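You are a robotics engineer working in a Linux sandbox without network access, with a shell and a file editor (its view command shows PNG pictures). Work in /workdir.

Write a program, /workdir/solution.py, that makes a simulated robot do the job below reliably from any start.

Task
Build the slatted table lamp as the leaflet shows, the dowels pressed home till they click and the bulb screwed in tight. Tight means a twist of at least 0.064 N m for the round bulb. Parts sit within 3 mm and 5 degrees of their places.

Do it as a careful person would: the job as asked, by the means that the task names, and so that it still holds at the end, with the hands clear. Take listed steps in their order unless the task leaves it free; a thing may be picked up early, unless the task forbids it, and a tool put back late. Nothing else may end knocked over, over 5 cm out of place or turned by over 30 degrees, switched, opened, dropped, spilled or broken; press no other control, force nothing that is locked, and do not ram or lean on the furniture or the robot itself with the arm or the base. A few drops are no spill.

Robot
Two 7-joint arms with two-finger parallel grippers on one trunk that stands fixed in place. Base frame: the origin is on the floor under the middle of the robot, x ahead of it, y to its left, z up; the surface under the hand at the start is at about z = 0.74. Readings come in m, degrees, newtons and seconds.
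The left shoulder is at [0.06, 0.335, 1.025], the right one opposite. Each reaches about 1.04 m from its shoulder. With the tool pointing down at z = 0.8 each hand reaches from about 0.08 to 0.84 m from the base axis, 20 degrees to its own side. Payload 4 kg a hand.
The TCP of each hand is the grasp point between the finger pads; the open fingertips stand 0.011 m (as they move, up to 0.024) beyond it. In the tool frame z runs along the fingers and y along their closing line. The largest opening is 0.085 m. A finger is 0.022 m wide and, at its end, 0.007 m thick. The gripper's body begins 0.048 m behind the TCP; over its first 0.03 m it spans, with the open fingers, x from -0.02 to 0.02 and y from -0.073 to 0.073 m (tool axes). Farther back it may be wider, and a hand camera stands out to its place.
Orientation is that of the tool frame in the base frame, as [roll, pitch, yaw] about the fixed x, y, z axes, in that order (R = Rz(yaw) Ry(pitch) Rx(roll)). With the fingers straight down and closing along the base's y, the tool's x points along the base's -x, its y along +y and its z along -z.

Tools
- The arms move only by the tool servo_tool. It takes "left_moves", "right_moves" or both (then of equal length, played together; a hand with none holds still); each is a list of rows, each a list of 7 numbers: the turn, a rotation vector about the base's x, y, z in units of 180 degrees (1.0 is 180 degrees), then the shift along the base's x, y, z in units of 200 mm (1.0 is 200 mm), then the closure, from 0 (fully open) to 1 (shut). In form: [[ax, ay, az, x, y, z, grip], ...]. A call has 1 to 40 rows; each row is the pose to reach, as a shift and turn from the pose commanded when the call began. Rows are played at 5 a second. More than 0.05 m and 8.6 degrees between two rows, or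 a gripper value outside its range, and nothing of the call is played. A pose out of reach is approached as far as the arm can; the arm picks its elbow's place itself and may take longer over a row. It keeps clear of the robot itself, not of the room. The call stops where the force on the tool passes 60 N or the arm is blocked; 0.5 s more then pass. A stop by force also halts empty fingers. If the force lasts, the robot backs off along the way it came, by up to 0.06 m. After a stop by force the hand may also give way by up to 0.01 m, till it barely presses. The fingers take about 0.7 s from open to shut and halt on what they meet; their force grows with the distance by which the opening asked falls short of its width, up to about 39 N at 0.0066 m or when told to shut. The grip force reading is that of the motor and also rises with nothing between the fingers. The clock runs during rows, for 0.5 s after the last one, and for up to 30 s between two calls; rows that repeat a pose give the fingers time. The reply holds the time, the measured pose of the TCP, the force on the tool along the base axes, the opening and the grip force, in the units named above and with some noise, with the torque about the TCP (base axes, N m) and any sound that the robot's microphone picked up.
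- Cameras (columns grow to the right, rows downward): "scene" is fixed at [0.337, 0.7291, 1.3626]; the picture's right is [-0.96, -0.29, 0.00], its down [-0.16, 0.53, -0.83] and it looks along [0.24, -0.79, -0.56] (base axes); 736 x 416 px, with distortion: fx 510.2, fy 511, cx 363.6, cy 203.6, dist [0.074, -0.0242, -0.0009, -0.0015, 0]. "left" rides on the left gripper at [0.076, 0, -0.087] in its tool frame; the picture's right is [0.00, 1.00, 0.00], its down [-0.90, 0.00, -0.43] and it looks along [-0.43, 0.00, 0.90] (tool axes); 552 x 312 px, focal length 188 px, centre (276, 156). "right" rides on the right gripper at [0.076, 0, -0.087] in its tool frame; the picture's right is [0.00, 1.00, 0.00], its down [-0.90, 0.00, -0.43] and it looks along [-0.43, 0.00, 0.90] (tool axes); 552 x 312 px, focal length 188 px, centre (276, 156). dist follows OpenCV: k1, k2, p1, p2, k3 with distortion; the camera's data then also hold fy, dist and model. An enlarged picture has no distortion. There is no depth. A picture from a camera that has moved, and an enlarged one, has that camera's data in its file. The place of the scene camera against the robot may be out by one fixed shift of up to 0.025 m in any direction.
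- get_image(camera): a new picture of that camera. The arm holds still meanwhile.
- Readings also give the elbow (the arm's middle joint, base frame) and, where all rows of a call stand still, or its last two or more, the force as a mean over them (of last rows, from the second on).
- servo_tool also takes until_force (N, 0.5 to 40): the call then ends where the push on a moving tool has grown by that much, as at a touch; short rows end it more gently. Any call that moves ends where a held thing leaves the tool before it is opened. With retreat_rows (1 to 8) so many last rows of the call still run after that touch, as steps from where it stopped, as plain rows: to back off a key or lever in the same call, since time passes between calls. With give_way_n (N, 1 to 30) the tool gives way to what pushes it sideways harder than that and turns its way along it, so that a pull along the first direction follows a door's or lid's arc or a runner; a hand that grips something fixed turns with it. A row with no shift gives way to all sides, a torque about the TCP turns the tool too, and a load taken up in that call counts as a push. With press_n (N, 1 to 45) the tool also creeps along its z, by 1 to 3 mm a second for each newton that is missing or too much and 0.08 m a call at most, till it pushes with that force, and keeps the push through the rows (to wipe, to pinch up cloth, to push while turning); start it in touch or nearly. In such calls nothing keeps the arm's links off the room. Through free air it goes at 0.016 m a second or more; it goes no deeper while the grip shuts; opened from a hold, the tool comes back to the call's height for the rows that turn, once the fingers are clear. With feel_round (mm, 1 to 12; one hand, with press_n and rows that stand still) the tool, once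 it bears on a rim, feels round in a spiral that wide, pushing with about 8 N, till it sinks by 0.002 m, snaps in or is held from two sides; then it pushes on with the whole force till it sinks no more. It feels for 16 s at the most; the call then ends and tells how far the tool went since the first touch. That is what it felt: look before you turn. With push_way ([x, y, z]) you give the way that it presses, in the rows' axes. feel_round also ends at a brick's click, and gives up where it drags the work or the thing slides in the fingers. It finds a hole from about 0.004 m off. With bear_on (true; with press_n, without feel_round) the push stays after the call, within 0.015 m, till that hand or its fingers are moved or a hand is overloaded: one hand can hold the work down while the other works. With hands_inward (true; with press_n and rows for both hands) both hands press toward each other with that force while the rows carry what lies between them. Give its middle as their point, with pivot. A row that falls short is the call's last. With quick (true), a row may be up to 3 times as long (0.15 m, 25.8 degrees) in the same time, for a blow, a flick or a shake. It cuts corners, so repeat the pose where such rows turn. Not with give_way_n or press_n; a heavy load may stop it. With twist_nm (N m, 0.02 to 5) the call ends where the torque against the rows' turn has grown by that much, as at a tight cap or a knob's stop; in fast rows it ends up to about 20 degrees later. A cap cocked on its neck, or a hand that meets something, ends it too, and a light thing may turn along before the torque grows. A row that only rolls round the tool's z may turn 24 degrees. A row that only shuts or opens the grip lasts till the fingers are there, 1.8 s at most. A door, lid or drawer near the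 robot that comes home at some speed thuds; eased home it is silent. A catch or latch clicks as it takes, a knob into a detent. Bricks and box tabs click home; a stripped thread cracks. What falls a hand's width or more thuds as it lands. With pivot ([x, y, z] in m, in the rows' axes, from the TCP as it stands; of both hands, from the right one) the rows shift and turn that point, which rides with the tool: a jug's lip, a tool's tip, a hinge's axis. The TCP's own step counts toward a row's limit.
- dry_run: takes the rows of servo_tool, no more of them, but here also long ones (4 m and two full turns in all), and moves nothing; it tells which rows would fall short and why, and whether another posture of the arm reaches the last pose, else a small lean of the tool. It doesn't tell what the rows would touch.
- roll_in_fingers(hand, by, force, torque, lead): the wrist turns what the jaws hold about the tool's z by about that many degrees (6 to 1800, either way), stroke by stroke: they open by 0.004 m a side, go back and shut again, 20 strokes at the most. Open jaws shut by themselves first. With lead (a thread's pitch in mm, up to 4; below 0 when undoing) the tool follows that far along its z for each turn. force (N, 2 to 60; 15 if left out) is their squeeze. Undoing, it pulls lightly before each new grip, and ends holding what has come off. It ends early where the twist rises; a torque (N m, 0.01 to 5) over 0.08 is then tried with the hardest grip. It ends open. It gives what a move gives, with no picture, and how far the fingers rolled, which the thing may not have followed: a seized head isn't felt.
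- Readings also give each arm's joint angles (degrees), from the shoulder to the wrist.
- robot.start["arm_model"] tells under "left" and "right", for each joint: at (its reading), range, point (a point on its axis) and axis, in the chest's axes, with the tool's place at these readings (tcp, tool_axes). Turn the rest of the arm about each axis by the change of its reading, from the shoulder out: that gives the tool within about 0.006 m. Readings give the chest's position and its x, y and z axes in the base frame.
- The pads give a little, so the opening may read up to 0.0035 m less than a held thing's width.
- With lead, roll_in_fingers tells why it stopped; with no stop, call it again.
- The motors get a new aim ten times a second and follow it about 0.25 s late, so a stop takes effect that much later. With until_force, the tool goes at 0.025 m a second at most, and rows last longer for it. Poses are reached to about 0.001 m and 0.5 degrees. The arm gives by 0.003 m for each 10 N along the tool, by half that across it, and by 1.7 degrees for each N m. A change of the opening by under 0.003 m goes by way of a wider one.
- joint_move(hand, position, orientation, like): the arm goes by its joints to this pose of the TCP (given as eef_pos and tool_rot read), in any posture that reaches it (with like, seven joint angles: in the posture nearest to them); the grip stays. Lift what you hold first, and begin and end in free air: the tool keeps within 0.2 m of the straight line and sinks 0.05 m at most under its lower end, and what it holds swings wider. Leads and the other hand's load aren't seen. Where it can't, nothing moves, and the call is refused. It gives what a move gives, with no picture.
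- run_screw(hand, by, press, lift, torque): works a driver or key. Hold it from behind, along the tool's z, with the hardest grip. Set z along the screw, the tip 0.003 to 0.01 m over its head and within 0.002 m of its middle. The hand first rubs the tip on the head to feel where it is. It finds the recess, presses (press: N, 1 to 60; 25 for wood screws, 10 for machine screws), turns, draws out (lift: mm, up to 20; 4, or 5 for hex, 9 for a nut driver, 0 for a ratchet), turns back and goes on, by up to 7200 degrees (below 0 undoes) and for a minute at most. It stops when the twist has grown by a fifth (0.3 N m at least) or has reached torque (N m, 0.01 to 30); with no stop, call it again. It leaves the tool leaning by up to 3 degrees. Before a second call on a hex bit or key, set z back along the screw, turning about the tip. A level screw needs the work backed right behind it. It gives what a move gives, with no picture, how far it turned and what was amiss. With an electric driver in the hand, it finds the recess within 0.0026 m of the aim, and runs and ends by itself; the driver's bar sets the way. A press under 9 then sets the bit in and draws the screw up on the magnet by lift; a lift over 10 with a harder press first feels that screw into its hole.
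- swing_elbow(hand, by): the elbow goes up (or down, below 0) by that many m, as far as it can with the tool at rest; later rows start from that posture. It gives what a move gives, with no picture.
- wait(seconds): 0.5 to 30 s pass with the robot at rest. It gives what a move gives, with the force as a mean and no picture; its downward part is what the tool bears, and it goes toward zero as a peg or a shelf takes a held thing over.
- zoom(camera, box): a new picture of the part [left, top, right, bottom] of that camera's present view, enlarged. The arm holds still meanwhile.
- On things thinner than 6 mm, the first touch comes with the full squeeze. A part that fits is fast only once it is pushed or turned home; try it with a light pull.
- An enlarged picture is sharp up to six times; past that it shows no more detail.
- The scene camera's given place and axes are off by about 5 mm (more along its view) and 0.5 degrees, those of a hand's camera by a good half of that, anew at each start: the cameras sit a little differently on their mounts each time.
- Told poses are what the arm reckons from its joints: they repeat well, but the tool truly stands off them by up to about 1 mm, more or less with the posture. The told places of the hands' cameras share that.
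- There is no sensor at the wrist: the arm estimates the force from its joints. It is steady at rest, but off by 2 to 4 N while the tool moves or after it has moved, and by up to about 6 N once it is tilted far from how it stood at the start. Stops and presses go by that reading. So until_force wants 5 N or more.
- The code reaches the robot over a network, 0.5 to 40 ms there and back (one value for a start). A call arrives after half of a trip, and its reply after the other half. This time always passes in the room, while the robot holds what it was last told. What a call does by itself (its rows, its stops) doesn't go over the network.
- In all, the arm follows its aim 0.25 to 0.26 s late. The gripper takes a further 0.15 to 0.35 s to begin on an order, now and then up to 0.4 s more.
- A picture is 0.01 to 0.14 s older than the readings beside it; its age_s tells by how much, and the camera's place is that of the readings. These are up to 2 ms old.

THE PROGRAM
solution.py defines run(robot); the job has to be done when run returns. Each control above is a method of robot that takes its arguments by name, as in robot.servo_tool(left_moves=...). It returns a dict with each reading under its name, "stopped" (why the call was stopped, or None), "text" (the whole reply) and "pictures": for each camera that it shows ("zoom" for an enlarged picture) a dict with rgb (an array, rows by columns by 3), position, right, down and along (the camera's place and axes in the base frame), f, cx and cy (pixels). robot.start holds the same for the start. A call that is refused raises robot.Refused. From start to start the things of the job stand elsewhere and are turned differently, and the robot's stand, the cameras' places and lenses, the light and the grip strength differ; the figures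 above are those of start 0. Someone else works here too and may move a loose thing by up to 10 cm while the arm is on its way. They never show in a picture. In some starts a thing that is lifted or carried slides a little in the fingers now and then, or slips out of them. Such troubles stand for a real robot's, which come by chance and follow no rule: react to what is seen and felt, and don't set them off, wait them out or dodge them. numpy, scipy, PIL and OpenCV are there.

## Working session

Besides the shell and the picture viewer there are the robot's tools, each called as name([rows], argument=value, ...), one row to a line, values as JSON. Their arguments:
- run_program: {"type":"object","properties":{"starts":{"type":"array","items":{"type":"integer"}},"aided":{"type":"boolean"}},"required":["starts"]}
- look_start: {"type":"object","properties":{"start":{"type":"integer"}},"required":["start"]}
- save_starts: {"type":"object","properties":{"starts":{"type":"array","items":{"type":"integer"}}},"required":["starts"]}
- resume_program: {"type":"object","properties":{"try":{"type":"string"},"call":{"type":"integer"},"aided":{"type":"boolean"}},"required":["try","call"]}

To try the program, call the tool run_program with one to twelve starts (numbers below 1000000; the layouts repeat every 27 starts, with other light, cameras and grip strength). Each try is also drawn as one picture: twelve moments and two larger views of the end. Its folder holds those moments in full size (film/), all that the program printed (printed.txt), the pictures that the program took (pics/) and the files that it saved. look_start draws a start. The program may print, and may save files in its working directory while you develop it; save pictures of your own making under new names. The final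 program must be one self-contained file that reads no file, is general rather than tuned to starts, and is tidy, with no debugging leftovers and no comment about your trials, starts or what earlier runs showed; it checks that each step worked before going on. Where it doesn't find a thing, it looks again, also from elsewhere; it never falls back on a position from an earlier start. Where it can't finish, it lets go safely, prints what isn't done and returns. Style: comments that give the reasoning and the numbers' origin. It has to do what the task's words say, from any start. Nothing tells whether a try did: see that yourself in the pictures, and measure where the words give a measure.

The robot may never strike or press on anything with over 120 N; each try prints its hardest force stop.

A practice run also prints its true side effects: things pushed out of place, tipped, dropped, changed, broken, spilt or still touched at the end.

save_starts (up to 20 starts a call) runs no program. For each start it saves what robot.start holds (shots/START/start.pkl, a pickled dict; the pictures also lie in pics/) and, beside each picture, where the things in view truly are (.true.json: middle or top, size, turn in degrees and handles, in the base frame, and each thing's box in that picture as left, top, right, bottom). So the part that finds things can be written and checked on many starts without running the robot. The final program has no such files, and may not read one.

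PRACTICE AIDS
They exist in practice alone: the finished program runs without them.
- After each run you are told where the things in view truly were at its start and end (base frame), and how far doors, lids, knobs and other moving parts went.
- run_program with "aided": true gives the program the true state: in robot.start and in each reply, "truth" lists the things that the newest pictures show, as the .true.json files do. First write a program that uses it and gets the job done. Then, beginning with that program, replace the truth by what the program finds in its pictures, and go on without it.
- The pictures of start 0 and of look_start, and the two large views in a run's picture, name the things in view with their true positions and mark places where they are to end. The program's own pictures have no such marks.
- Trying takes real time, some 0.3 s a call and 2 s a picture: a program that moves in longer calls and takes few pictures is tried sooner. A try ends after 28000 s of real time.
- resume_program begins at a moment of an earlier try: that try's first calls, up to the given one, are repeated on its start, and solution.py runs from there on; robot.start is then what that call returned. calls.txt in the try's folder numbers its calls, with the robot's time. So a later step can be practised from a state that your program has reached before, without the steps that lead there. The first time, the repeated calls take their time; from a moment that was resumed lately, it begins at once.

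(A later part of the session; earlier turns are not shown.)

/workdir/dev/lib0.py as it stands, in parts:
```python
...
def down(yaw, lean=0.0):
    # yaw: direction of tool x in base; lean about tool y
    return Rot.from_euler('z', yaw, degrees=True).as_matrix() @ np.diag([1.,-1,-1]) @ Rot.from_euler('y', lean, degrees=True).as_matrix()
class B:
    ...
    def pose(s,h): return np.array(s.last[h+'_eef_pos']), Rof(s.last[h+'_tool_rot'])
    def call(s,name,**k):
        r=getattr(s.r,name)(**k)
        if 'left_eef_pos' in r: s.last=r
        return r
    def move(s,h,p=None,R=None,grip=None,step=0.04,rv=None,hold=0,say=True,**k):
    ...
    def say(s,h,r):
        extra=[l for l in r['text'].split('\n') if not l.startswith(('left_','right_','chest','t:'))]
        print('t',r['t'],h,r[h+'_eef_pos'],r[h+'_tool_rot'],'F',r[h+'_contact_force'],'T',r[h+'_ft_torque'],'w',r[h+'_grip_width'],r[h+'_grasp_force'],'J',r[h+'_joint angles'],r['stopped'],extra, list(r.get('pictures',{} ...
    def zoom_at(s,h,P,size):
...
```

run_program(starts=[0], aided=true)

```text
start 0: the program ran to its end; ended at 18 s after 24 calls; force stops 0; side effects: none; picture: runs/003_start0/film.png
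truly, at the start (base frame, m): lamp base middle [0.7, -0.104, 0.768], turned 177.0 degrees; tube shade middle [0.639, 0.061, 0.792], turned 121.0 degrees; long slat middle [0.372, 0.142, 0.751], turned -164.0 degrees; long slat middle [0.561, 0.246, 0.751], turned -60.0 degrees; short slat middle [0.348, -0.256, 0.751], turned 94.0 degrees; short slat middle [0.549, -0.208, 0.751], turned -91.0 degrees; long slat middle [0.405, -0.028, 0.751], turned -40.0 degrees; long slat middle [0.683, 0.197, 0.751], turned 103.0 degrees; short slat middle [0.473, -0.238, 0.751], turned 114.0 degrees; short slat middle [0.42, -0.38, 0.751], turned 166.0 degrees; lamp frame middle [0.721, -0.312, 0.749], turned 91.0 degrees; beech dowel middle [0.77, 0.33, 0.811], turned 180.0 degrees; beech dowel middle [0.77, 0.29, 0.811], turned 180.0 degrees; beech dowel middle [0.77, 0.25, 0.811], turned 180.0 degrees; beech dowel middle [0.77, 0.21, 0.811], turned 180.0 degrees; round bulb middle [0.731, 0.05, 0.776], turned -82.0 degrees
truly, at the end (base frame, m): lamp base middle [0.7, -0.104, 0.768], turned 177.0 degrees; tube shade middle [0.639, 0.061, 0.792], turned 121.0 degrees; long slat middle [0.372, 0.142, 0.751], turned -164.0 degrees; long slat middle [0.561, 0.246, 0.751], turned -60.0 degrees; short slat middle [0.348, -0.256, 0.751], turned 94.0 degrees; short slat middle [0.549, -0.208, 0.751], turned -91.0 degrees; long slat middle [0.405, -0.028, 0.751], turned -40.0 degrees; long slat middle [0.683, 0.197, 0.751], turned 103.0 degrees; short slat middle [0.473, -0.238, 0.751], turned 114.0 degrees; short slat middle [0.42, -0.38, 0.751], turned 166.0 degrees; lamp frame middle [0.721, -0.312, 0.749], turned 91.0 degrees; beech dowel middle [0.77, 0.33, 0.811],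 turned 180.0 degrees; beech dowel middle [0.77, 0.29, 0.811], turned 180.0 degrees; beech dowel middle [0.77, 0.25, 0.811], turned 180.0 degrees; beech dowel middle [0.77, 0.21, 0.811], turned 180.0 degrees; round bulb middle [0.731, 0.05, 0.776], turned -82.0 degrees
79.9, -0.3, 180.0] F [0.2, -0.7, -0.5] T [-0.02, -0.03, 0.07] w 0.0853 0.0 J [5.5, 59.8, -55.2, 42.1, 45.2, 92.7, 141.1] None ["right joints allow a turn about the tool's z of: [340.0, -40.0]"] []
t 7.8 right [0.6804, -0.1036, 0.8513] [-180.0, 0.0, 180.0] F [0.0, -0.7, 0.6] T [-0.09, -0.11, -0.09] w 0.0853 0.2 J [4.3, 67.0, -54.0, 46.1, 48.6, 83.2, 139.7] None ["right joints allow a turn about the tool's z of: [340.0, -40.0]"] []
zoom [132.  87. 419. 248.] 1.93 times; it has an f, cx and cy of its own (312, 552, 3)
zoom [223. 148. 328. 207.] 5.25 times; it has an f, cx and cy of its own (312, 552, 3)
zoom [184.  76. 263. 121.] 7.00 times; it has an f, cx and cy of its own (312, 552, 3)
zoom [297.  79. 375. 123.] 7.04 times; it has an f, cx and cy of its own (312, 552, 3)
t 9.6 right [0.7191, -0.3135, 0.8582] [179.8, -0.1, -180.0] F [0.0, -0.3, 0.7] T [0.0, 0.05, 0.0] w 0.0853 0.2 J [-14.5, 66.7, -54.8, 45.8, 48.7, 84.0, 158.5] None ["right joints allow a turn about the tool's z of: [360.0, -20.0]"] []
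zoom [138.  67. 416. 224.] 1.98 times; it has an f, cx and cy of its own (312, 552, 3)
zoom [168.  77. 241. 118.] 7.58 times; it has an f, cx and cy of its own (312, 552, 3)
t 11.3 right [0.6002, -0.3116, 1.0018] [-180.0, 0.1, 179.9] F [-0.3, -0.2, 0.1] T [0.07, -0.1, 0.07] w 0.0853 0.0 J [-25.8, 46.5, -62.8, 66.9, 40.3, 87.9, 150.8] None ["right joints allow a turn about the tool's z of: [360.0, -30.0]"] []
t 14.2 right [0.6005, -0.1, 0.9491] [-180.0, 0.0, 89.9] F [-0.2, 0.1, -0.6] T [-0.02, -0.25, 0.07] w 0.0853 0.0 J [6.3, 47.5, -38.4, 61.0, 27.7, 79.7, 50.1] None ["right joints allow a turn about the tool's z of: [260.0, -140.0]"] []
t 15.9 right [0.5495, -0.3002, 1.0003] [179.9, -0.3, 90.2] F [0.2, -0.2, -0.4] T [0.12, 0.17, 0.09] w 0.0853 0.1 J [-22.4, 33.2, -44.0, 79.1, 22.8, 76.6, 68.2] None ["right joints allow a turn about the tool's z of: [270.0, -140.0]"] []
t 18.1 left [0.5998, 0.2005, 0.9508] [180.0, -0.3, 180.0] F [0.7, -1.2, 0.1] T [0.16, -0.02, 0.09] w 0.0853 0.1 J [1.4, 40.0, -23.1, 69.6, 15.1, 73.6, 156.1] None ["left joints allow a turn about the tool's z of: [40.0, -360.0]"] []
zoom [131. 167. 247. 232.] 4.78 times; it has an f, cx and cy of its own (312, 552, 3)
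zoom [226. 184. 412. 289.] 2.96 times; it has an f, cx and cy of its own (312, 552, 3)
zoom [283. 254. 343. 287.] 9.25 times; it has an f, cx and cy of its own (312, 552, 3)
zoom [ 88. 108. 266. 208.] 3.11 times; it has an f, cx and cy of its own (312, 552, 3)
21.112882614135742
```

```bash
cd /workdir; cat > dev/mont.py <<'EOF'
import sys, numpy as np, os
from PIL import Image, ImageDraw
def mont(files,out,cols=2,scale=1):
    ims=[Image.open(f).convert('RGB') for f in files]
    w=max(i.width for i in ims); h=max(i.height for i in ims)
    rows=(len(ims)+cols-1)//cols
    M=Image.new('RGB',(w*cols,h*rows))
    for k,(i,f) in enumerate(zip(ims,files)):
        ImageDraw.Draw(i).text((2,2),os.path.basename(f),fill=(255,0,255))
        M.paste(i,((k%cols)*w,(k//cols)*h))
    if scale!=1: M=M.resize((int(M.width*scale),int(M.height*scale)),Image.LANCZOS)
    M.save(out)
if __name__=='__main__':
    mont(sys.argv[4:],sys.argv[1],int(sys.argv[2]),float(sys.argv[3]))
EOF
head -c 3500 runs/003_start0/printed.txt; ls runs/003_start0/pics; python3 dev/mont.py /tmp/a.png 3 1 $(ls runs/003_start0/pics/*.png | grep -v 000_)
```

```text
t 1.3 left [0.4503, 0.2002, 0.9491] [179.9, -0.2, 179.9] F [-0.4, -1.3, -1.4] T [0.32, -0.02, 0.23] w 0.0853 0.0 J [-1.9, 22.5, -27.6, 100.4, 11.7, 60.2, 150.3] None ["left joints allow a turn about the tool's z of: [80.0, -360.0]"] []
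t: 1.3
left_eef_pos: [0.4503, 0.2002, 0.9491]
left_tool_rot: [179.9, -0.2, 179.9]
left_contact_force: [-0.4, -1.3, -1.4]
left_ft_torque: [0.32, -0.02, 0.23]
left_grip_width: 0.0853
left_grasp_force: 0.0
left_joint angles: [-1.9, 22.5, -27.6, 100.4, 11.7, 60.2, 150.3]
left_elbow: [0.218, 0.341, 1.4149]
right_eef_pos: [0.4786, -0.2578, 0.9976]
right_tool_rot: [-180.0, 0.0, 180.0]
right_contact_force: [0.4, -0.8, -0.1]
right_ft_torque: [0.03, -0.08, 0.02]
right_grip_width: 0.0853
right_grasp_force: 0.1
right_joint angles: [-33.3, 35.7, -71.6, 91.9, 34.5, 77.8, 137.4]
right_elbow: [0.2561, -0.47, 1.37]
left joints allow a turn about the tool's z of: [80.0, -360.0]
chest position: [-0.0002, 0.0, 1.0247]
chest axes: [[1.0, 0.0, 0.0], [0.0, 1.0, 0.0], [0.0, 0.0, 1.0]]
dict_keys(['stopped', 'text', 't', 'left_eef_pos', 'left_tool_rot', 'left_contact_force', 'left_ft_torque', 'left_grip_width', 'left_grasp_force', 'left_joint angles', 'left_elbow', 'right_eef_pos', 'right_tool_rot', 'right_contact_force', 'right_ft_torque', 'right_grip_width', 'right_grasp_force', 'right_joint angles', 'right_elbow', "left joints allow a turn about the tool's z of", 'chest position', 'chest axes', 'truth', 'pictures'])
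t 2.8 left [0.4016, 0.1421, 0.8209] [179.9, 0.3, -164.0] F [1.4, -1.0, -0.2] T [0.21, 0.06, 0.13] w 0.0853 0.1 J [14.9, 31.8, -19.3, 114.8, 17.8, 36.0, 118.0] None ["left joints allow a turn about the tool's z of: [100.0, -360.0]"] []
zoom [242.   1. 335.  54.] 5.94 times; it has an f, cx and cy of its own (312, 552, 3)
t 4.8 left [0.4498, 0.3005, 1.0001] [-180.0, 0.3, -164.0] F [-1.0, -2.6, -1.8] T [0.54, -0.17, 0.07] w 0.0853 0.1 J [-13.8, 15.4, -23.0, 98.8, 6.6, 66.8, 153.0] None ["left joints allow a turn about the tool's z of: [80.0, -360.0]"] []
t 6.8 right [0.6599, -0.1032, 0.9494] [-179.9, -0.3, 180.0] F [0.2, -0.7, -0.5] T [-0.02, -0.03, 0.07] w 0.0853 0.0 J [5.5, 59.8, -55.2, 42.1, 45.2, 92.7, 141.1] None ["right joints allow a turn about the tool's z of: [340.0, -40.0]"] []
t 7.8 right [0.6804, -0.1036, 0.8513] [-180.0, 0.0, 180.0] F [0.0, -0.7, 0.6] T [-0.09, -0.11, -0.09] w 0.0853 0.2 J [4.3, 67.0, -54.0, 46.1, 48.6, 83.2, 139.7] None ["right joints allow a turn about the tool's z of: [340.0, -40.0]"] []
zoom [132.  87. 419. 248.] 1.93 times; it has an f, cx and cy of its own (312, 552, 3)
zoom [223. 148. 328. 207.] 5.25 times; it has an f, cx and cy of its own (312, 552, 3)
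zoom [184.  76. 263. 121.] 7.00 times; it has an f, cx and cy of its own (312, 552, 3)
zoom [297.  79. 375. 123.] 7.04 times; it has an f, cx and cy of its own (312, 552, 3)
t 9.6 right [0.7191, -0.3135, 0.8582] [179.8, -0.1, -180.0] F [0.0, -0.3, 0.7] T [0.0, 0.05, 0.0] w 0.0853 0.2 J [-14.5, 66.7, -54.8, 45.8, 48.7, 84.0, 158.5] None ["right joints allow a turn about the tool's z of: [360.0, -20.0]"] []
zoom [138.  67. 416. 224.] 1.98 times; it has an f, cx and cy of its own (312, 552, 3)
zoom [168.  77. 241. 118.] 7.58 times; it has an f, cx and cy of its own (312, 552, 3)
t 11.3 right [0.6002, -0.3116, 1.0018] [-180.0, 0.1, 179.9] F [-0.3, -0.2, 0.1] T [0.07, -0.1, 0.07] w 0.0853 0.0 J [-25.8, 46.5, -62.8, 66.9, 40.3, 87.9, 150.8] None ["right joints allow a turn about the tool's z of: [360.0, -30.0]"] []
t 14.2 right [0.6005, -000_left.json
000_left.png
000_right.json
000_right.png
000_scene.json
000_scene.png
003_left.json
003_left.png
004_zoom.json
004_zoom.png
009_right.json
009_right.png
010_zoom.json
010_zoom.png
011_zoom.json
011_zoom.png
012_zoom.json
012_zoom.png
013_zoom.json
013_zoom.png
015_zoom.json
015_zoom.png
016_zoom.json
016_zoom.png
020_right.json
020_right.png
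023_zoom.json
023_zoom.png
024_zoom.json
024_zoom.png
025_zoom.json
025_zoom.png
026_zoom.json
026_zoom.png
```

View /tmp/a.png

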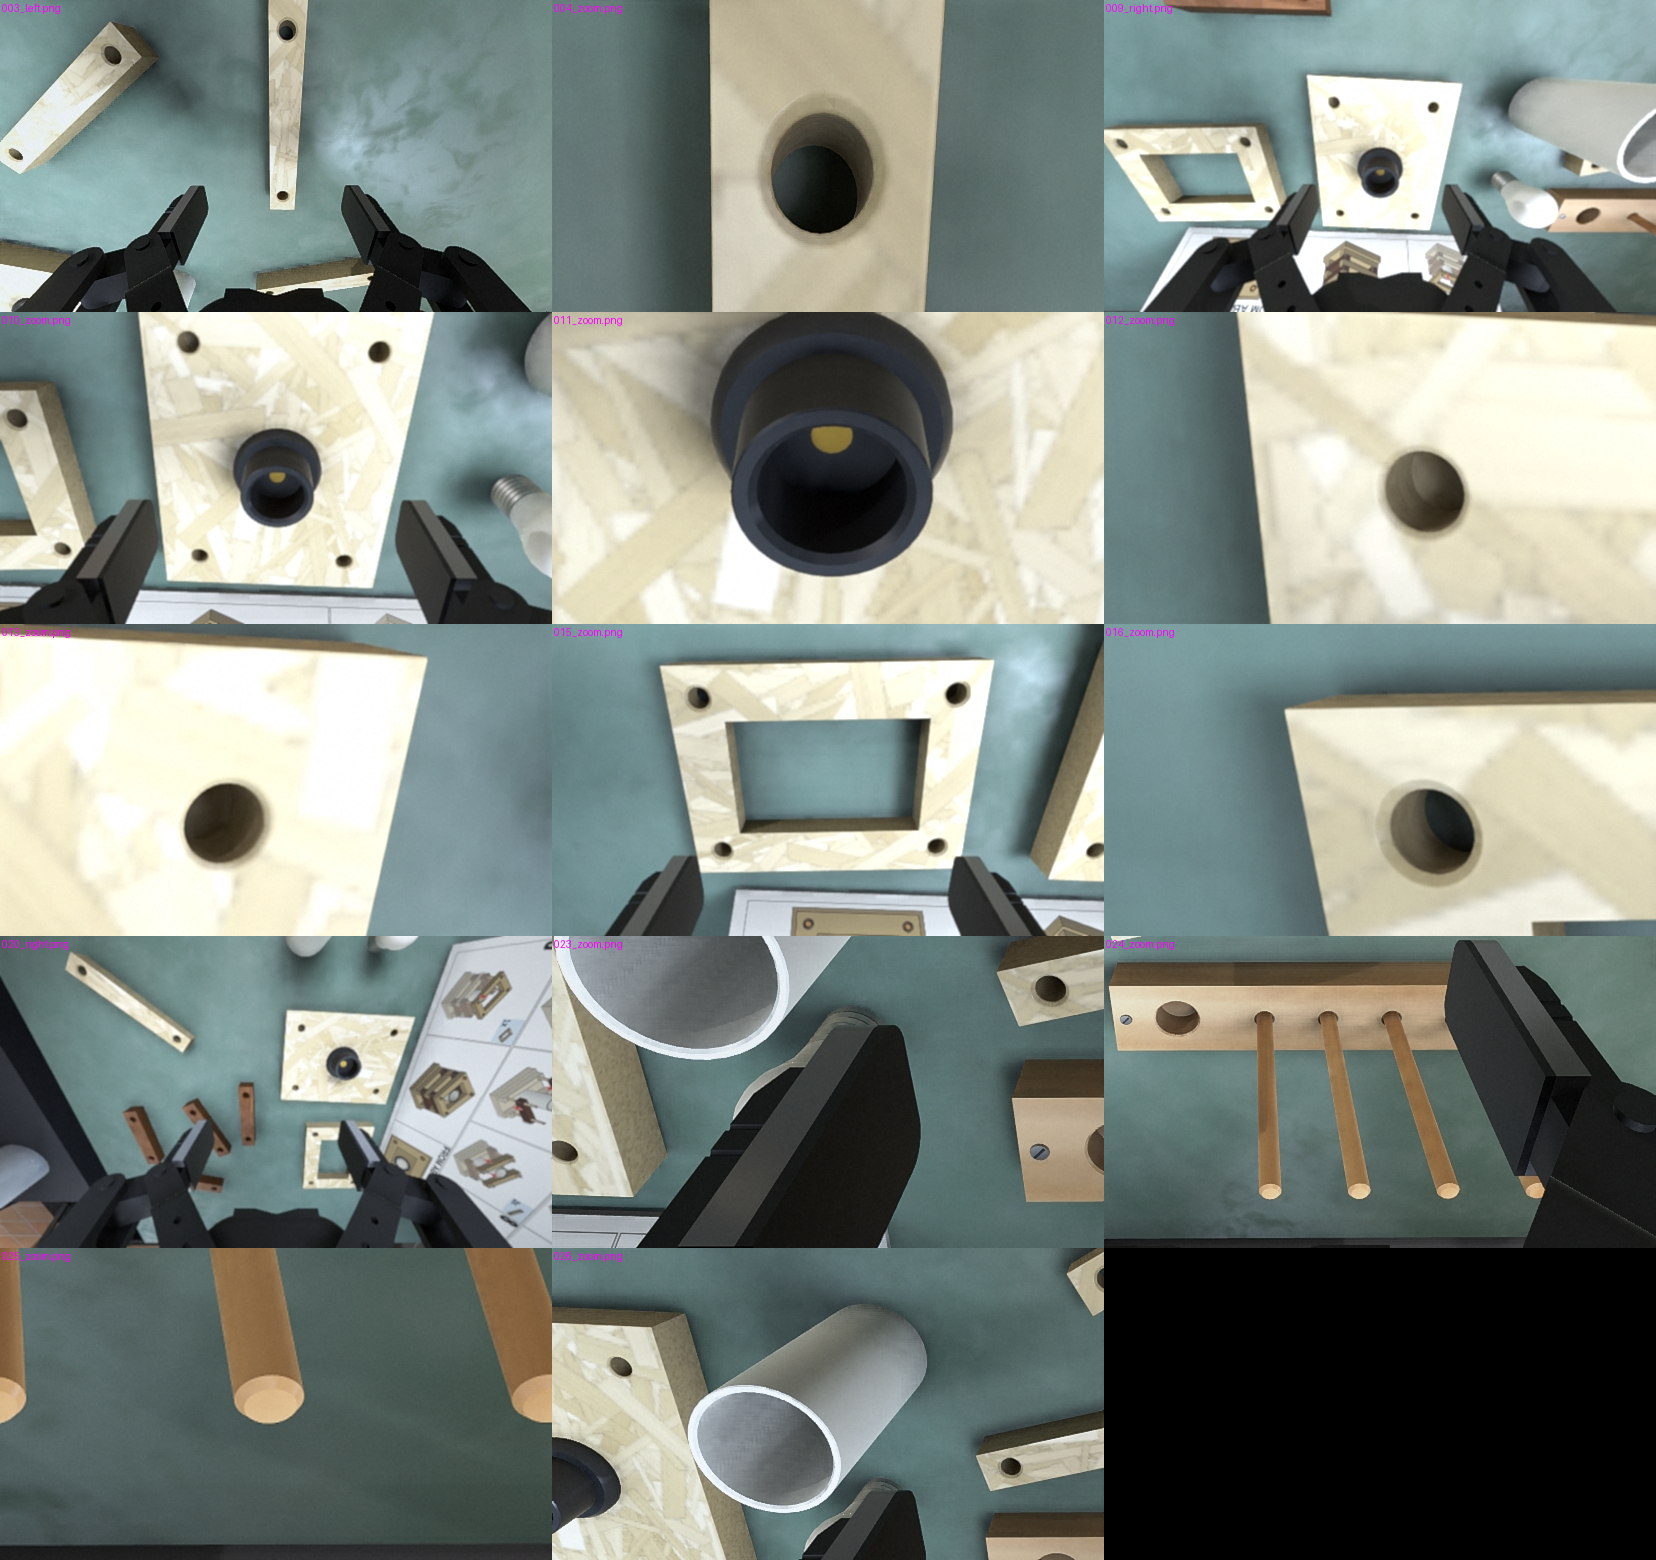

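```bash
cd /workdir; cat > dev/util.py <<'EOF'
import json, numpy as np, cv2
from PIL import Image
def load(path):
    d=json.load(open(path.replace('.png','.json')))
    for k in ('position','right','down','along'): d[k]=np.array(d[k])
    d['rgb']=np.array(Image.open(path).convert('RGB'))
    return d
def proj(c,P):
    q=np.asarray(P)-c['position']
    z=q@c['along']
    return np.stack([c['cx']+c['f']*(q@c['right'])/z,c['cy']+c['f']*(q@c['down'])/z],-1)
def back(c,uv,z):
    uv=np.asarray(uv,float)
    d=c['along']+((uv[...,0:1]-c['cx'])/c['f'])*c['right']+((uv[...,1:2]-c['cy'])/c['f'])*c['down']
    return c['position']+d*((z-c['position'][2])/d[...,2:3])
def rect(c,ctr,half,res,grid=None):
    n=int(2*half/res)
    g=(np.arange(n)-n/2)*res
    X,Y=np.meshgrid(ctr[0]+g,ctr[1]-g)
    uv=proj(c,np.stack([X,Y,np.full_like(X,ctr[2])],-1)).astype(np.float32)
    im=cv2.remap(c['rgb'],uv[...,0],uv[...,1],cv2.INTER_CUBIC)
    if grid:
        for k in range(0,n,int(round(grid/res))):
            im[k,::4]=(255,0,0); im[::4,k]=(255,0,0)
    return im
EOF
cat > /tmp/r.py <<'EOF'
import sys; sys.path.insert(0,'dev')
from util import *
P='runs/003_start0/pics/'
c=load(P+'004_zoom.png'); print({k:v for k,v in c.items() if k!='rgb'})
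a=rect(c,back(c,[270,170],0.762),0.0125,0.00005,0.005)
c=load(P+'012_zoom.png'); b=rect(c,back(c,[321,180],0.766),0.0125,0.00005,0.005)
c=load(P+'016_zoom.png'); d=rect(c,back(c,[327,208],0.758),0.0125,0.00005,0.005)
c=load(P+'011_zoom.png'); e=rect(c,back(c,[280,178],0.796),0.025,0.0001,0.01)
f=rect(c,back(c,[280,108],0.774),0.025,0.0001,0.01)
c=load(P+'025_zoom.png'); g=rect(c,back(c,[268,152],0.876),0.0125,0.00005,0.005)
Image.fromarray(np.vstack([np.hstack([a,b,d]),np.hstack([e,f,g])])).save('/tmp/a.png')
c=load(P+'010_zoom.png')
for z in (0.762,0.764,0.766,0.768):
    H=back(c,[[188,30],[379,40],[344,249],[200,243]],z); print(z,np.linalg.norm(H-np.roll(H,1,0),axis=1),H.mean(0))
c=load(P+'015_zoom.png')
H=back(c,[[109,42],[441,36],[419,246],[148,248]],0.758); print(np.linalg.norm(H-np.roll(H,1,0),axis=1),H.mean(0))
H=back(c,[[173,98],[379,95],[367,205],[189,208]],0.758); print(np.linalg.norm(H-np.roll(H,1,0),axis=1),H.mean(0))
c=load(P+'020_right.png'); 
print(back(c,[[420,52],[365,205]],0.74))
EOF
python3 /tmp/r.py
```

```text
{'position': array([0.3277, 0.1209, 0.9078]), 'right': array([-0.2748,  0.9615,  0.0014]), 'down': array([0.8656, 0.2468, 0.4357]), 'along': array([ 0.4186,  0.1209, -0.9001]), 'f': 1115.4, 'cx': 202.9, 'cy': 920.0, 'age_s': 0.08}
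0.762 [0.13058439 0.09101631 0.13077983 0.09098384] [ 0.70057781 -0.10392563  0.762     ]
0.764 [0.12909624 0.08997909 0.12928946 0.08994698] [ 0.69947265 -0.10392648  0.764     ]
0.766 [0.1276081  0.08894187 0.12779909 0.08891013] [ 0.69836749 -0.10392733  0.766     ]
0.768 [0.12611996 0.08790464 0.12630872 0.08787328] [ 0.69726233 -0.10392818  0.768     ]
[0.11911293 0.15722304 0.12110027 0.1658689 ] [ 0.71953598 -0.31033308  0.758     ]
[0.06419223 0.10405919 0.06382732 0.10307725] [ 0.71893539 -0.31180236  0.758     ]
[[ 0.798932   -0.00642823  0.74      ]
 [ 0.77720413 -0.27362564  0.74      ]]
```

View /tmp/a.png

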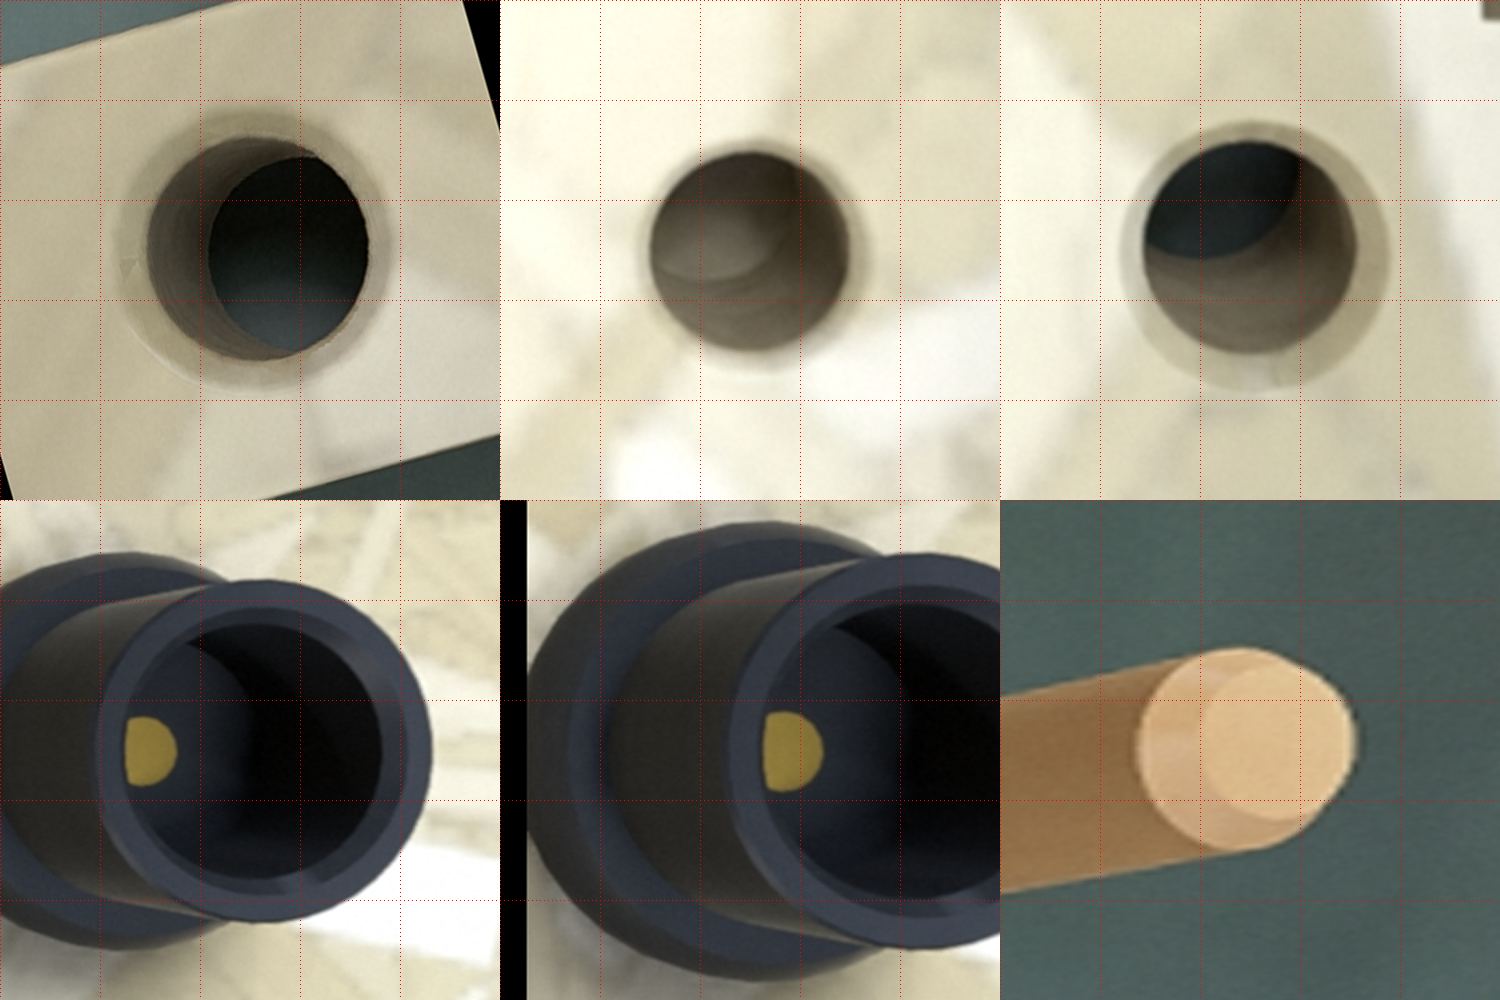

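```bash
cd /workdir
cat >> dev/lib0.py <<'EOF'
    def truth(s,name,cam='scene'):
        r=s.call('get_image',camera=cam)
        return [t for t in r['truth'] if name in t['name']]
    def go(s,h,p,yaw,lean=0,grip=None,fine=True):
        # unwrapped yaw through the outer side
        p0,R0=s.pose(h); y0=np.degrees(np.arctan2(R0[1,0],R0[0,0]))
        mid=-28 if h=='left' else 35
        w=lambda a:(a-mid+180)%360-180
        d=w(yaw)-w(y0)
        while abs(d)>150:
            st=np.sign(d)*120; y0+=st; d-=st
            s.move(h,p0,down(y0),say=False)
        r=s.move(h,p,down(yaw,lean),grip=grip,hold=2,say=not fine)
        if fine: r=s.move(h,p,down(yaw,lean),hold=2)
        return r
    def setgrip(s,h,g,n=5):
        return s.move(h,grip=g,hold=n)
EOF
cat dev/lib0.py > solution.py; cat >> solution.py <<'EOF'
def run(robot):
    b=B(robot)
    T=robot.start['truth']
    base=[t for t in T if t['name']=='lamp base'][0]
    dow=[t for t in T if 'dowel' in t['name']]
    c=np.array(base['centre']); a=np.radians(base['yaw'])
    ex=np.array([np.cos(a),np.sin(a),0]); ey=np.array([-np.sin(a),np.cos(a),0])
    b.go('right',[0.4,-0.45,1.0],60)
    b.go('left',[0.6,0.3,1.0],0)
    for i in range(4):
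        r=b.call('wait',seconds=0.5); b.say('left',r)
    holes=[c+sx*0.065*ex+sy*0.045*ey for sx,sy in ((1,-1),(1,1),(-1,-1),(-1,1))]
    for k in range(4):
        d=np.array(dow[k]['centre']); H=holes[k]
        L=15
        b.go('left',[d[0],d[1],0.93],0,L,grip=0.68)
        if k==0: b.call('get_image',camera='left')
        b.go('left',[d[0],d[1],0.868],0,L)
        b.setgrip('left',1)
        b.move('left',[d[0],d[1],0.92],hold=2)
        print(b.truth('dowel','left'))
        b.go('left',[H[0],H[1],0.93],0,L)
        b.go('left',[H[0],H[1],0.868+0.024],0,L)
        b.call('get_image',camera='left')
        b.zoom_at('left',[H[0],H[1],0.765],0.08)
        print(b.truth('dowel','left'))
        p,_=b.pose('left')
        b.move('left',p-[0,0,0.03],step=0.003,until_force=8)
        for j in range(12):
            p,_=b.pose('left')
            r=b.move('left',p-[0,0,0.002],hold=2)
            if r['stopped'] or 'click' in r['text'] or r['left_contact_force'][2]>45: break
        print(b.truth('dowel','left'))
        b.setgrip('left',0.6)
        p,_=b.pose('left')
        b.move('left',p+[0,0,0.06],hold=2)
        print(b.truth('','left'))
EOF
```

```text
(no output)
```

run_program(starts=[13], aided=true)

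```text
start 13: the program ran to its end; ended at 161 s after 134 calls; force stops 0; side effects: none; picture: runs/004_start13/film.png
truly, at the start (base frame, m): lamp base middle [0.448, -0.051, 0.768], turned -13.0 degrees; tube shade middle [0.616, 0.108, 0.792], turned -36.0 degrees; long slat middle [0.645, 0.252, 0.751], turned -85.0 degrees; long slat middle [0.482, 0.376, 0.751], turned 154.0 degrees; short slat middle [0.5, -0.241, 0.751], turned 52.0 degrees; short slat middle [0.753, -0.383, 0.751], turned 106.0 degrees; long slat middle [0.463, 0.201, 0.751], turned 108.0 degrees; long slat middle [0.708, -0.012, 0.751], turned -105.0 degrees; short slat middle [0.629, -0.38, 0.751], turned -2.0 degrees; short slat middle [0.622, -0.12, 0.751], turned 104.0 degrees; lamp frame middle [0.737, -0.21, 0.749], turned 84.0 degrees; beech dowel middle [0.77, 0.33, 0.811], turned -180.0 degrees; beech dowel middle [0.77, 0.29, 0.811], turned -180.0 degrees; beech dowel middle [0.77, 0.25, 0.811], turned -180.0 degrees; beech dowel middle [0.77, 0.21, 0.811], turned -180.0 degrees; round bulb middle [0.616, 0.39, 0.776], turned 122.0 degrees
truly, at the end (base frame, m): lamp base middle [0.448, -0.051, 0.768], turned -13.0 degrees; tube shade middle [0.455, 0.014, 0.793], turned -50.0 degrees; long slat middle [0.645, 0.252, 0.751], turned -85.0 degrees; long slat middle [0.482, 0.376, 0.751], turned 154.0 degrees; short slat middle [0.5, -0.241, 0.751], turned 52.0 degrees; short slat middle [0.753, -0.383, 0.751], turned 106.0 degrees; long slat middle [0.463, 0.201, 0.751], turned 108.0 degrees; short slat middle [0.629, -0.38, 0.751], turned -2.0 degrees; short slat middle [0.622, -0.12, 0.751], turned 104.0 degrees; lamp frame middle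 [0.737, -0.21, 0.749], turned 84.0 degrees; beech dowel middle [0.501, -0.111, 0.815], turned 180.0 degrees; beech dowel middle [0.523, -0.022, 0.815], turned 180.0 degrees; beech dowel middle [0.373, -0.081, 0.815], turned 179.0 degrees; beech dowel middle [0.395, 0.008, 0.815], turned -171.0 degrees; round bulb middle [0.616, 0.39, 0.776], turned 122.0 degrees
[]
t 160.6 left [0.3955, 0.008, 0.9233] [-179.9, -14.8, 0.1] F [-2.3, 0.3, 0.2] T [-0.06, -0.19, -0.16] w 0.0343 0.1 J [33.8, 24.9, -24.4, 104.0, 30.4, 48.6, -75.0] None ["left joints allow a turn about the tool's z of: [280.0, -160.0]"] []
[{'name': 'lamp base', 'centre': [0.448, -0.051, 0.768], 'size': [0.176, 0.136, 0.056], 'yaw': -13.0, 'tilt': 0, 'foot_top_z': [0.74, 0.796]}, {'name': 'tube shade', 'centre': [0.455, 0.014, 0.793], 'size': [0.056, 0.056, 0.104], 'yaw': -50.0, 'tilt': 90, 'foot_top_z': [0.755, 0.832]}, {'name': 'long slat', 'centre': [0.645, 0.252, 0.751], 'size': [0.164, 0.024, 0.022], 'yaw': -85.0, 'tilt': 0, 'foot_top_z': [0.74, 0.762]}, {'name': 'long slat', 'centre': [0.482, 0.376, 0.751], 'size': [0.164, 0.024, 0.022], 'yaw': 154.0, 'tilt': 0, 'foot_top_z': [0.74, 0.762]}, {'name': 'short slat', 'centre': [0.5, -0.241, 0.751], 'size': [0.124, 0.024, 0.022], 'yaw': 52.0, 'tilt': 0, 'foot_top_z': [0.74, 0.762]}, {'name': 'short slat', 'centre': [0.753, -0.383, 0.751], 'size': [0.124, 0.024, 0.022], 'yaw': 106.0, 'tilt': 0, 'foot_top_z': [0.74, 0.762]}, {'name': 'long slat', 'centre': [0.463, 0.201, 0.751], 'size': [0.164, 0.024, 0.022], 'yaw': 108.0, 'tilt': 0, 'foot_top_z': [0.74, 0.762]}, {'name': 'long slat', 'centre': [0.708, -0.012, 0.751], 'size': [0.164, 0.024, 0.022], 'yaw': -105.0, 'tilt': 0, 'foot_top_z': [0.74, 0.762]}, {'name': 'short slat', 'centre': [0.629, -0.38, 0.751], 'size':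 [0.124, 0.024, 0.022], 'yaw': -2.0, 'tilt': 0, 'foot_top_z': [0.74, 0.762]}, {'name': 'short slat', 'centre': [0.622, -0.12, 0.751], 'size': [0.124, 0.024, 0.022], 'yaw': 104.0, 'tilt': 0, 'foot_top_z': [0.74, 0.762]}, {'name': 'lamp frame', 'centre': [0.737, -0.21, 0.749], 'size': [0.164, 0.124, 0.018], 'yaw': 84.0, 'tilt': 0, 'foot_top_z': [0.74, 0.758]}, {'name': 'beech dowel', 'centre': [0.501, -0.111, 0.815], 'size': [0.01, 0.01, 0.13], 'yaw': 180.0, 'tilt': 0, 'foot_top_z': [0.75, 0.88]}, {'name': 'beech dowel', 'centre': [0.523, -0.022, 0.815], 'size': [0.01, 0.01, 0.13], 'yaw': 180.0, 'tilt': 0, 'foot_top_z': [0.75, 0.88]}, {'name': 'beech dowel', 'centre': [0.373, -0.081, 0.815], 'size': [0.01, 0.01, 0.13], 'yaw': 179.0, 'tilt': 0, 'foot_top_z': [0.75, 0.88]}, {'name': 'beech dowel', 'centre': [0.395, 0.008, 0.815], 'size': [0.01, 0.01, 0.13], 'yaw': -171.0, 'tilt': 1, 'foot_top_z': [0.75, 0.88]}, {'name': 'round bulb', 'centre': [0.616, 0.39, 0.776], 'size': [0.04, 0.04, 0.072], 'yaw': 122.0, 'tilt': 0, 'foot_top_z': [0.74, 0.812]}]
```

```bash
cd /workdir; grep '^t ' runs/004_start13/printed.txt | sed -e 's/\["\(left\|right\) joints[^"]*"/[/' -e 's/, "\(left\|right\) joints[^"]*"//' -e 's/J \[[^]]*\]//' | head -50 | cut -c1-220; grep -n -i "click\|thud\|sound" runs/004_start13/printed.txt | cut -c1-50,200-400; python3 dev/mont.py /tmp/a.png 3 1 $(ls runs/004_start13/pics/*.png | grep -v 000_ | head -6)
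```

```text
t 5.2 right [0.4001, -0.4501, 0.9999] [-179.9, 0.1, 59.7] F [1.4, 2.3, -0.9] T [-0.32, 0.33, 0.18] w 0.0853 0.0  None [] []
t 12.5 left [0.5995, 0.3003, 1.0006] [-179.8, -0.1, -0.1] F [-2.7, 1.2, -1.0] T [-0.18, -0.39, -0.16] w 0.0853 0.0  None [] []
t 13.5 left [0.6001, 0.301, 1.0002] [-179.8, -0.1, -0.1] F [-1.9, 0.8, -0.5] T [-0.14, -0.23, -0.12] w 0.0853 0.1  None [] []
t 14.5 left [0.6001, 0.301, 1.0003] [-179.8, -0.1, -0.1] F [-1.7, 0.8, -0.8] T [-0.14, -0.19, -0.11] w 0.0853 0.0  None [] []
t 15.5 left [0.6001, 0.301, 1.0003] [-179.8, -0.1, -0.1] F [-1.7, 0.9, -0.7] T [-0.14, -0.18, -0.09] w 0.0853 0.1  None [] []
t 16.5 left [0.6001, 0.301, 1.0003] [-179.8, -0.1, -0.1] F [-2.1, 1.2, -0.7] T [-0.17, -0.24, -0.1] w 0.0853 0.0  None [] []
t 19.5 left [0.7701, 0.331, 0.9297] [180.0, -15.2, 0.1] F [-4.3, 0.2, -0.1] T [-0.16, -0.42, 0.01] w 0.0276 0.1  None [] []
t 21.9 left [0.7706, 0.3303, 0.8677] [-180.0, -14.9, 0.1] F [-4.3, -1.1, -0.3] T [0.19, -0.62, 0.08] w 0.0276 0.1  None [] []
t 24.2 left [0.7705, 0.3303, 0.8677] [-180.0, -14.9, 0.1] F [-4.5, -0.7, -0.2] T [0.18, -0.68, 0.08] w 0.0099 39.1  None [] []
t 25.5 left [0.7699, 0.3302, 0.9201] [-180.0, -14.9, 0.1] F [-2.5, 1.2, -0.9] T [-0.22, -0.18, -0.1] w 0.0099 39.0  None [] []
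t 30.2 left [0.5013, -0.1094, 0.9299] [179.9, -15.1, -0.2] F [-2.0, 0.6, 1.5] T [-0.01, 0.04, -0.2] w 0.0099 39.6  None [] []
t 32.4 left [0.5002, -0.1098, 0.8917] [-179.9, -14.9, 0.2] F [-3.4, -0.3, -1.5] T [0.14, -0.42, -0.05] w 0.0099 39.6  None [] []
t 34.8 left [0.5013, -0.1103, 0.8755] [180.0, -15.3, 0.3] F [-2.2, 1.7, 0.3] T [-0.3, -0.35, -0.06] w 0.0099 39.8  stopped in row 9 (left hand): the force on the tool changed by as much as was asked; the commanded pose n
t 35.9 left [0.501, -0.1102, 0.8755] [180.0, -15.3, 0.0] F [-0.4, 2.2, 3.1] T [-0.61, -0.56, -0.13] w 0.0099 39.4  None [] []
t 37.0 left [0.5012, -0.1105, 0.8755] [-179.8, -15.2, -0.1] F [-1.5, 2.4, 5.9] T [-0.37, -0.43, -0.17] w 0.0099 39.5  None [] []
t 38.1 left [0.501, -0.1104, 0.8755] [-179.9, -15.3, 0.0] F [-2.8, 2.3, 8.0] T [-0.24, -0.6, -0.2] w 0.0099 39.3  None [] []
t 39.2 left [0.5008, -0.1105, 0.873] [-179.8, -15.3, 0.0] F [-1.9, 0.6, 7.3] T [-0.03, -0.4, -0.1] w 0.0099 40.2  None [, 'heard: snap'] []
t 40.3 left [0.5009, -0.1104, 0.8719] [-179.9, -15.3, 0.0] F [-2.1, -0.3, 8.0] T [0.12, -0.46, -0.12] w 0.0099 40.1  None [] []
t 41.4 left [0.5011, -0.1107, 0.8717] [-179.8, -15.2, 0.0] F [-2.7, 0.7, 10.8] T [0.15, -0.32, -0.14] w 0.0099 39.8  None [] []
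t 42.5 left [0.5012, -0.1105, 0.8716] [-179.9, -15.2, 0.0] F [-3.0, 0.6, 13.3] T [0.09, -0.33, -0.12] w 0.0099 39.8  None [] []
t 43.6 left [0.5011, -0.1109, 0.8715] [-179.8, -15.3, 0.0] F [-2.8, 1.7, 16.1] T [0.14, -0.2, -0.13] w 0.0099 39.7  None [] []
t 44.7 left [0.501, -0.111, 0.8713] [-179.9, -15.2, 0.0] F [-3.5, 1.9, 18.4] T [0.11, -0.11, -0.14] w 0.0099 40.1  None [] []
t 45.8 left [0.5012, -0.1112, 0.8712] [-179.9, -15.2, 0.0] F [-3.8, 2.4, 20.6] T [0.17, -0.06, -0.09] w 0.0099 39.7  None [] []
t 46.9 left [0.5017, -0.1115, 0.8713] [-179.8, -15.3, 0.0] F [-3.6, 3.1, 22.3] T [0.12, -0.03, -0.1] w 0.0099 39.7  None [] []
t 48.0 left [0.5021, -0.1114, 0.8711] [-179.9, -15.5, 0.0] F [-3.3, 3.1, 23.6] T [0.07, -0.13, -0.05] w 0.0099 39.8  None [] []
t 51.0 left [0.5014, -0.1106, 0.8713] [-179.9, -15.5, 0.0] F [-2.3, 1.8, -0.2] T [-0.3, -0.25, -0.12] w 0.0343 0.0  None [] []
t 52.3 left [0.5003, -0.1102, 0.9128] [179.9, -14.9, 0.1] F [-1.3, 1.1, 0.1] T [-0.14, -0.02, -0.15] w 0.0343 0.1  None [] []
t 56.9 left [0.7703, 0.2903, 0.9296] [-179.9, -14.9, 0.0] F [-1.8, 1.8, -0.8] T [-0.33, -0.22, -0.19] w 0.0276 0.1  None [] []
t 59.3 left [0.7701, 0.2902, 0.868] [-179.9, -14.9, -0.1] F [-3.3, 0.6, 0.0] T [-0.1, -0.46, -0.09] w 0.0273 0.0  None [] []
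t 61.6 left [0.77, 0.2902, 0.8679] [-179.9, -14.9, -0.1] F [-3.6, 0.9, -0.3] T [-0.09, -0.54, -0.06] w 0.0099 39.8  None [] []
t 62.9 left [0.7702, 0.2901, 0.92] [-179.9, -14.9, -0.1] F [-3.4, 0.9, -0.3] T [-0.16, -0.48, -0.08] w 0.0099 39.9  None [] []
t 66.9 left [0.5214, -0.0219, 0.9293] [-179.9, -15.0, 0.0] F [-3.3, 2.1, -0.3] T [-0.19, -0.29, -0.04] w 0.0099 39.7  None [] []
t 69.1 left [0.5213, -0.0219, 0.8916] [-180.0, -15.3, 0.0] F [-2.6, 0.5, 1.2] T [0.02, -0.25, -0.12] w 0.0099 39.4  None [] []
t 71.5 left [0.5226, -0.0212, 0.8763] [-179.8, -15.3, -0.1] F [-3.7, 0.1, -0.8] T [-0.03, -0.41, -0.14] w 0.0099 40.0  stopped in row 9 (left hand): the force on the tool changed by as much as was asked; the commanded po
t 72.6 left [0.5223, -0.0213, 0.8764] [-179.8, -15.3, 0.0] F [-1.9, 0.0, 3.2] T [0.12, -0.58, 0.05] w 0.0099 40.1  None [] []
t 73.7 left [0.5219, -0.0211, 0.8762] [-179.8, -15.4, 0.0] F [-1.5, 0.4, 5.5] T [0.07, -0.4, 0.04] w 0.0099 39.8  None [] []
t 74.8 left [0.522, -0.0216, 0.8761] [-179.7, -15.3, -0.1] F [-2.8, 1.8, 8.0] T [0.12, -0.62, 0.11] w 0.0099 39.9  None [] []
t 75.9 left [0.5219, -0.0216, 0.8757] [-179.7, -15.4, -0.1] F [-2.5, 2.1, 10.9] T [0.14, -0.48, 0.1] w 0.0099 39.5  None [] []
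t 77.0 left [0.522, -0.0216, 0.872] [-179.8, -15.4, -0.1] F [-0.5, 2.1, 8.7] T [0.03, -0.37, 0.05] w 0.0099 39.6  None [, 'heard: snap'] []
t 78.1 left [0.522, -0.0217, 0.8718] [-179.7, -15.4, -0.1] F [-0.6, 2.6, 11.8] T [0.07, -0.23, 0.04] w 0.0099 39.8  None [] []
t 79.2 left [0.522, -0.0219, 0.8716] [-179.7, -15.3, -0.1] F [-0.8, 2.7, 14.5] T [0.16, -0.1, 0.03] w 0.0099 39.7  None [] []
t 80.3 left [0.5221, -0.0222, 0.8716] [-179.6, -15.3, -0.1] F [-1.1, 3.5, 17.6] T [0.22, 0.0, -0.06] w 0.0099 39.8  None [] []
t 81.4 left [0.5222, -0.0226, 0.8716] [-179.6, -15.3, -0.1] F [-1.9, 4.1, 20.5] T [0.31, 0.13, 0.01] w 0.0099 39.8  None [] []
t 82.5 left [0.5226, -0.0226, 0.8715] [-179.6, -15.3, -0.1] F [-3.0, 4.4, 23.2] T [0.25, 0.19, -0.02] w 0.0099 39.6  None [] []
t 83.6 left [0.5227, -0.0231, 0.8714] [-179.6, -15.5, -0.1] F [-3.5, 4.6, 25.5] T [0.31, -0.03, -0.03] w 0.0099 40.0  None [] []
t 84.7 left [0.5237, -0.0229, 0.8704] [-179.6, -15.7, -0.1] F [-2.6, 4.9, 27.3] T [0.27, -0.01, -0.11] w 0.0099 39.9  None [] []
t 87.9 left [0.5228, -0.0224, 0.871] [-179.3, -15.8, -0.3] F [-1.8, 1.6, 1.8] T [-0.18, 0.01, -0.09] w 0.0343 0.0  None [] []
t 89.2 left [0.5212, -0.0217, 0.913] [-179.9, -15.0, -0.1] F [-1.4, 0.0, 0.8] T [-0.16, -0.06, -0.12] w 0.0343 0.1  None [] []
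t 93.2 left [0.7699, 0.2497, 0.9291] [-179.9, -15.0, -0.1] F [-1.7, 0.4, -1.0] T [-0.05, -0.18, -0.11] w 0.0276 0.0  None [] []
t 95.6 left [0.7699, 0.2495, 0.8678] [-179.9, -15.0, -0.1] F [-0.7, 0.6, 1.3] T [-0.05, 0.04, -0.04] w 0.0276 0.0  None [] []
```

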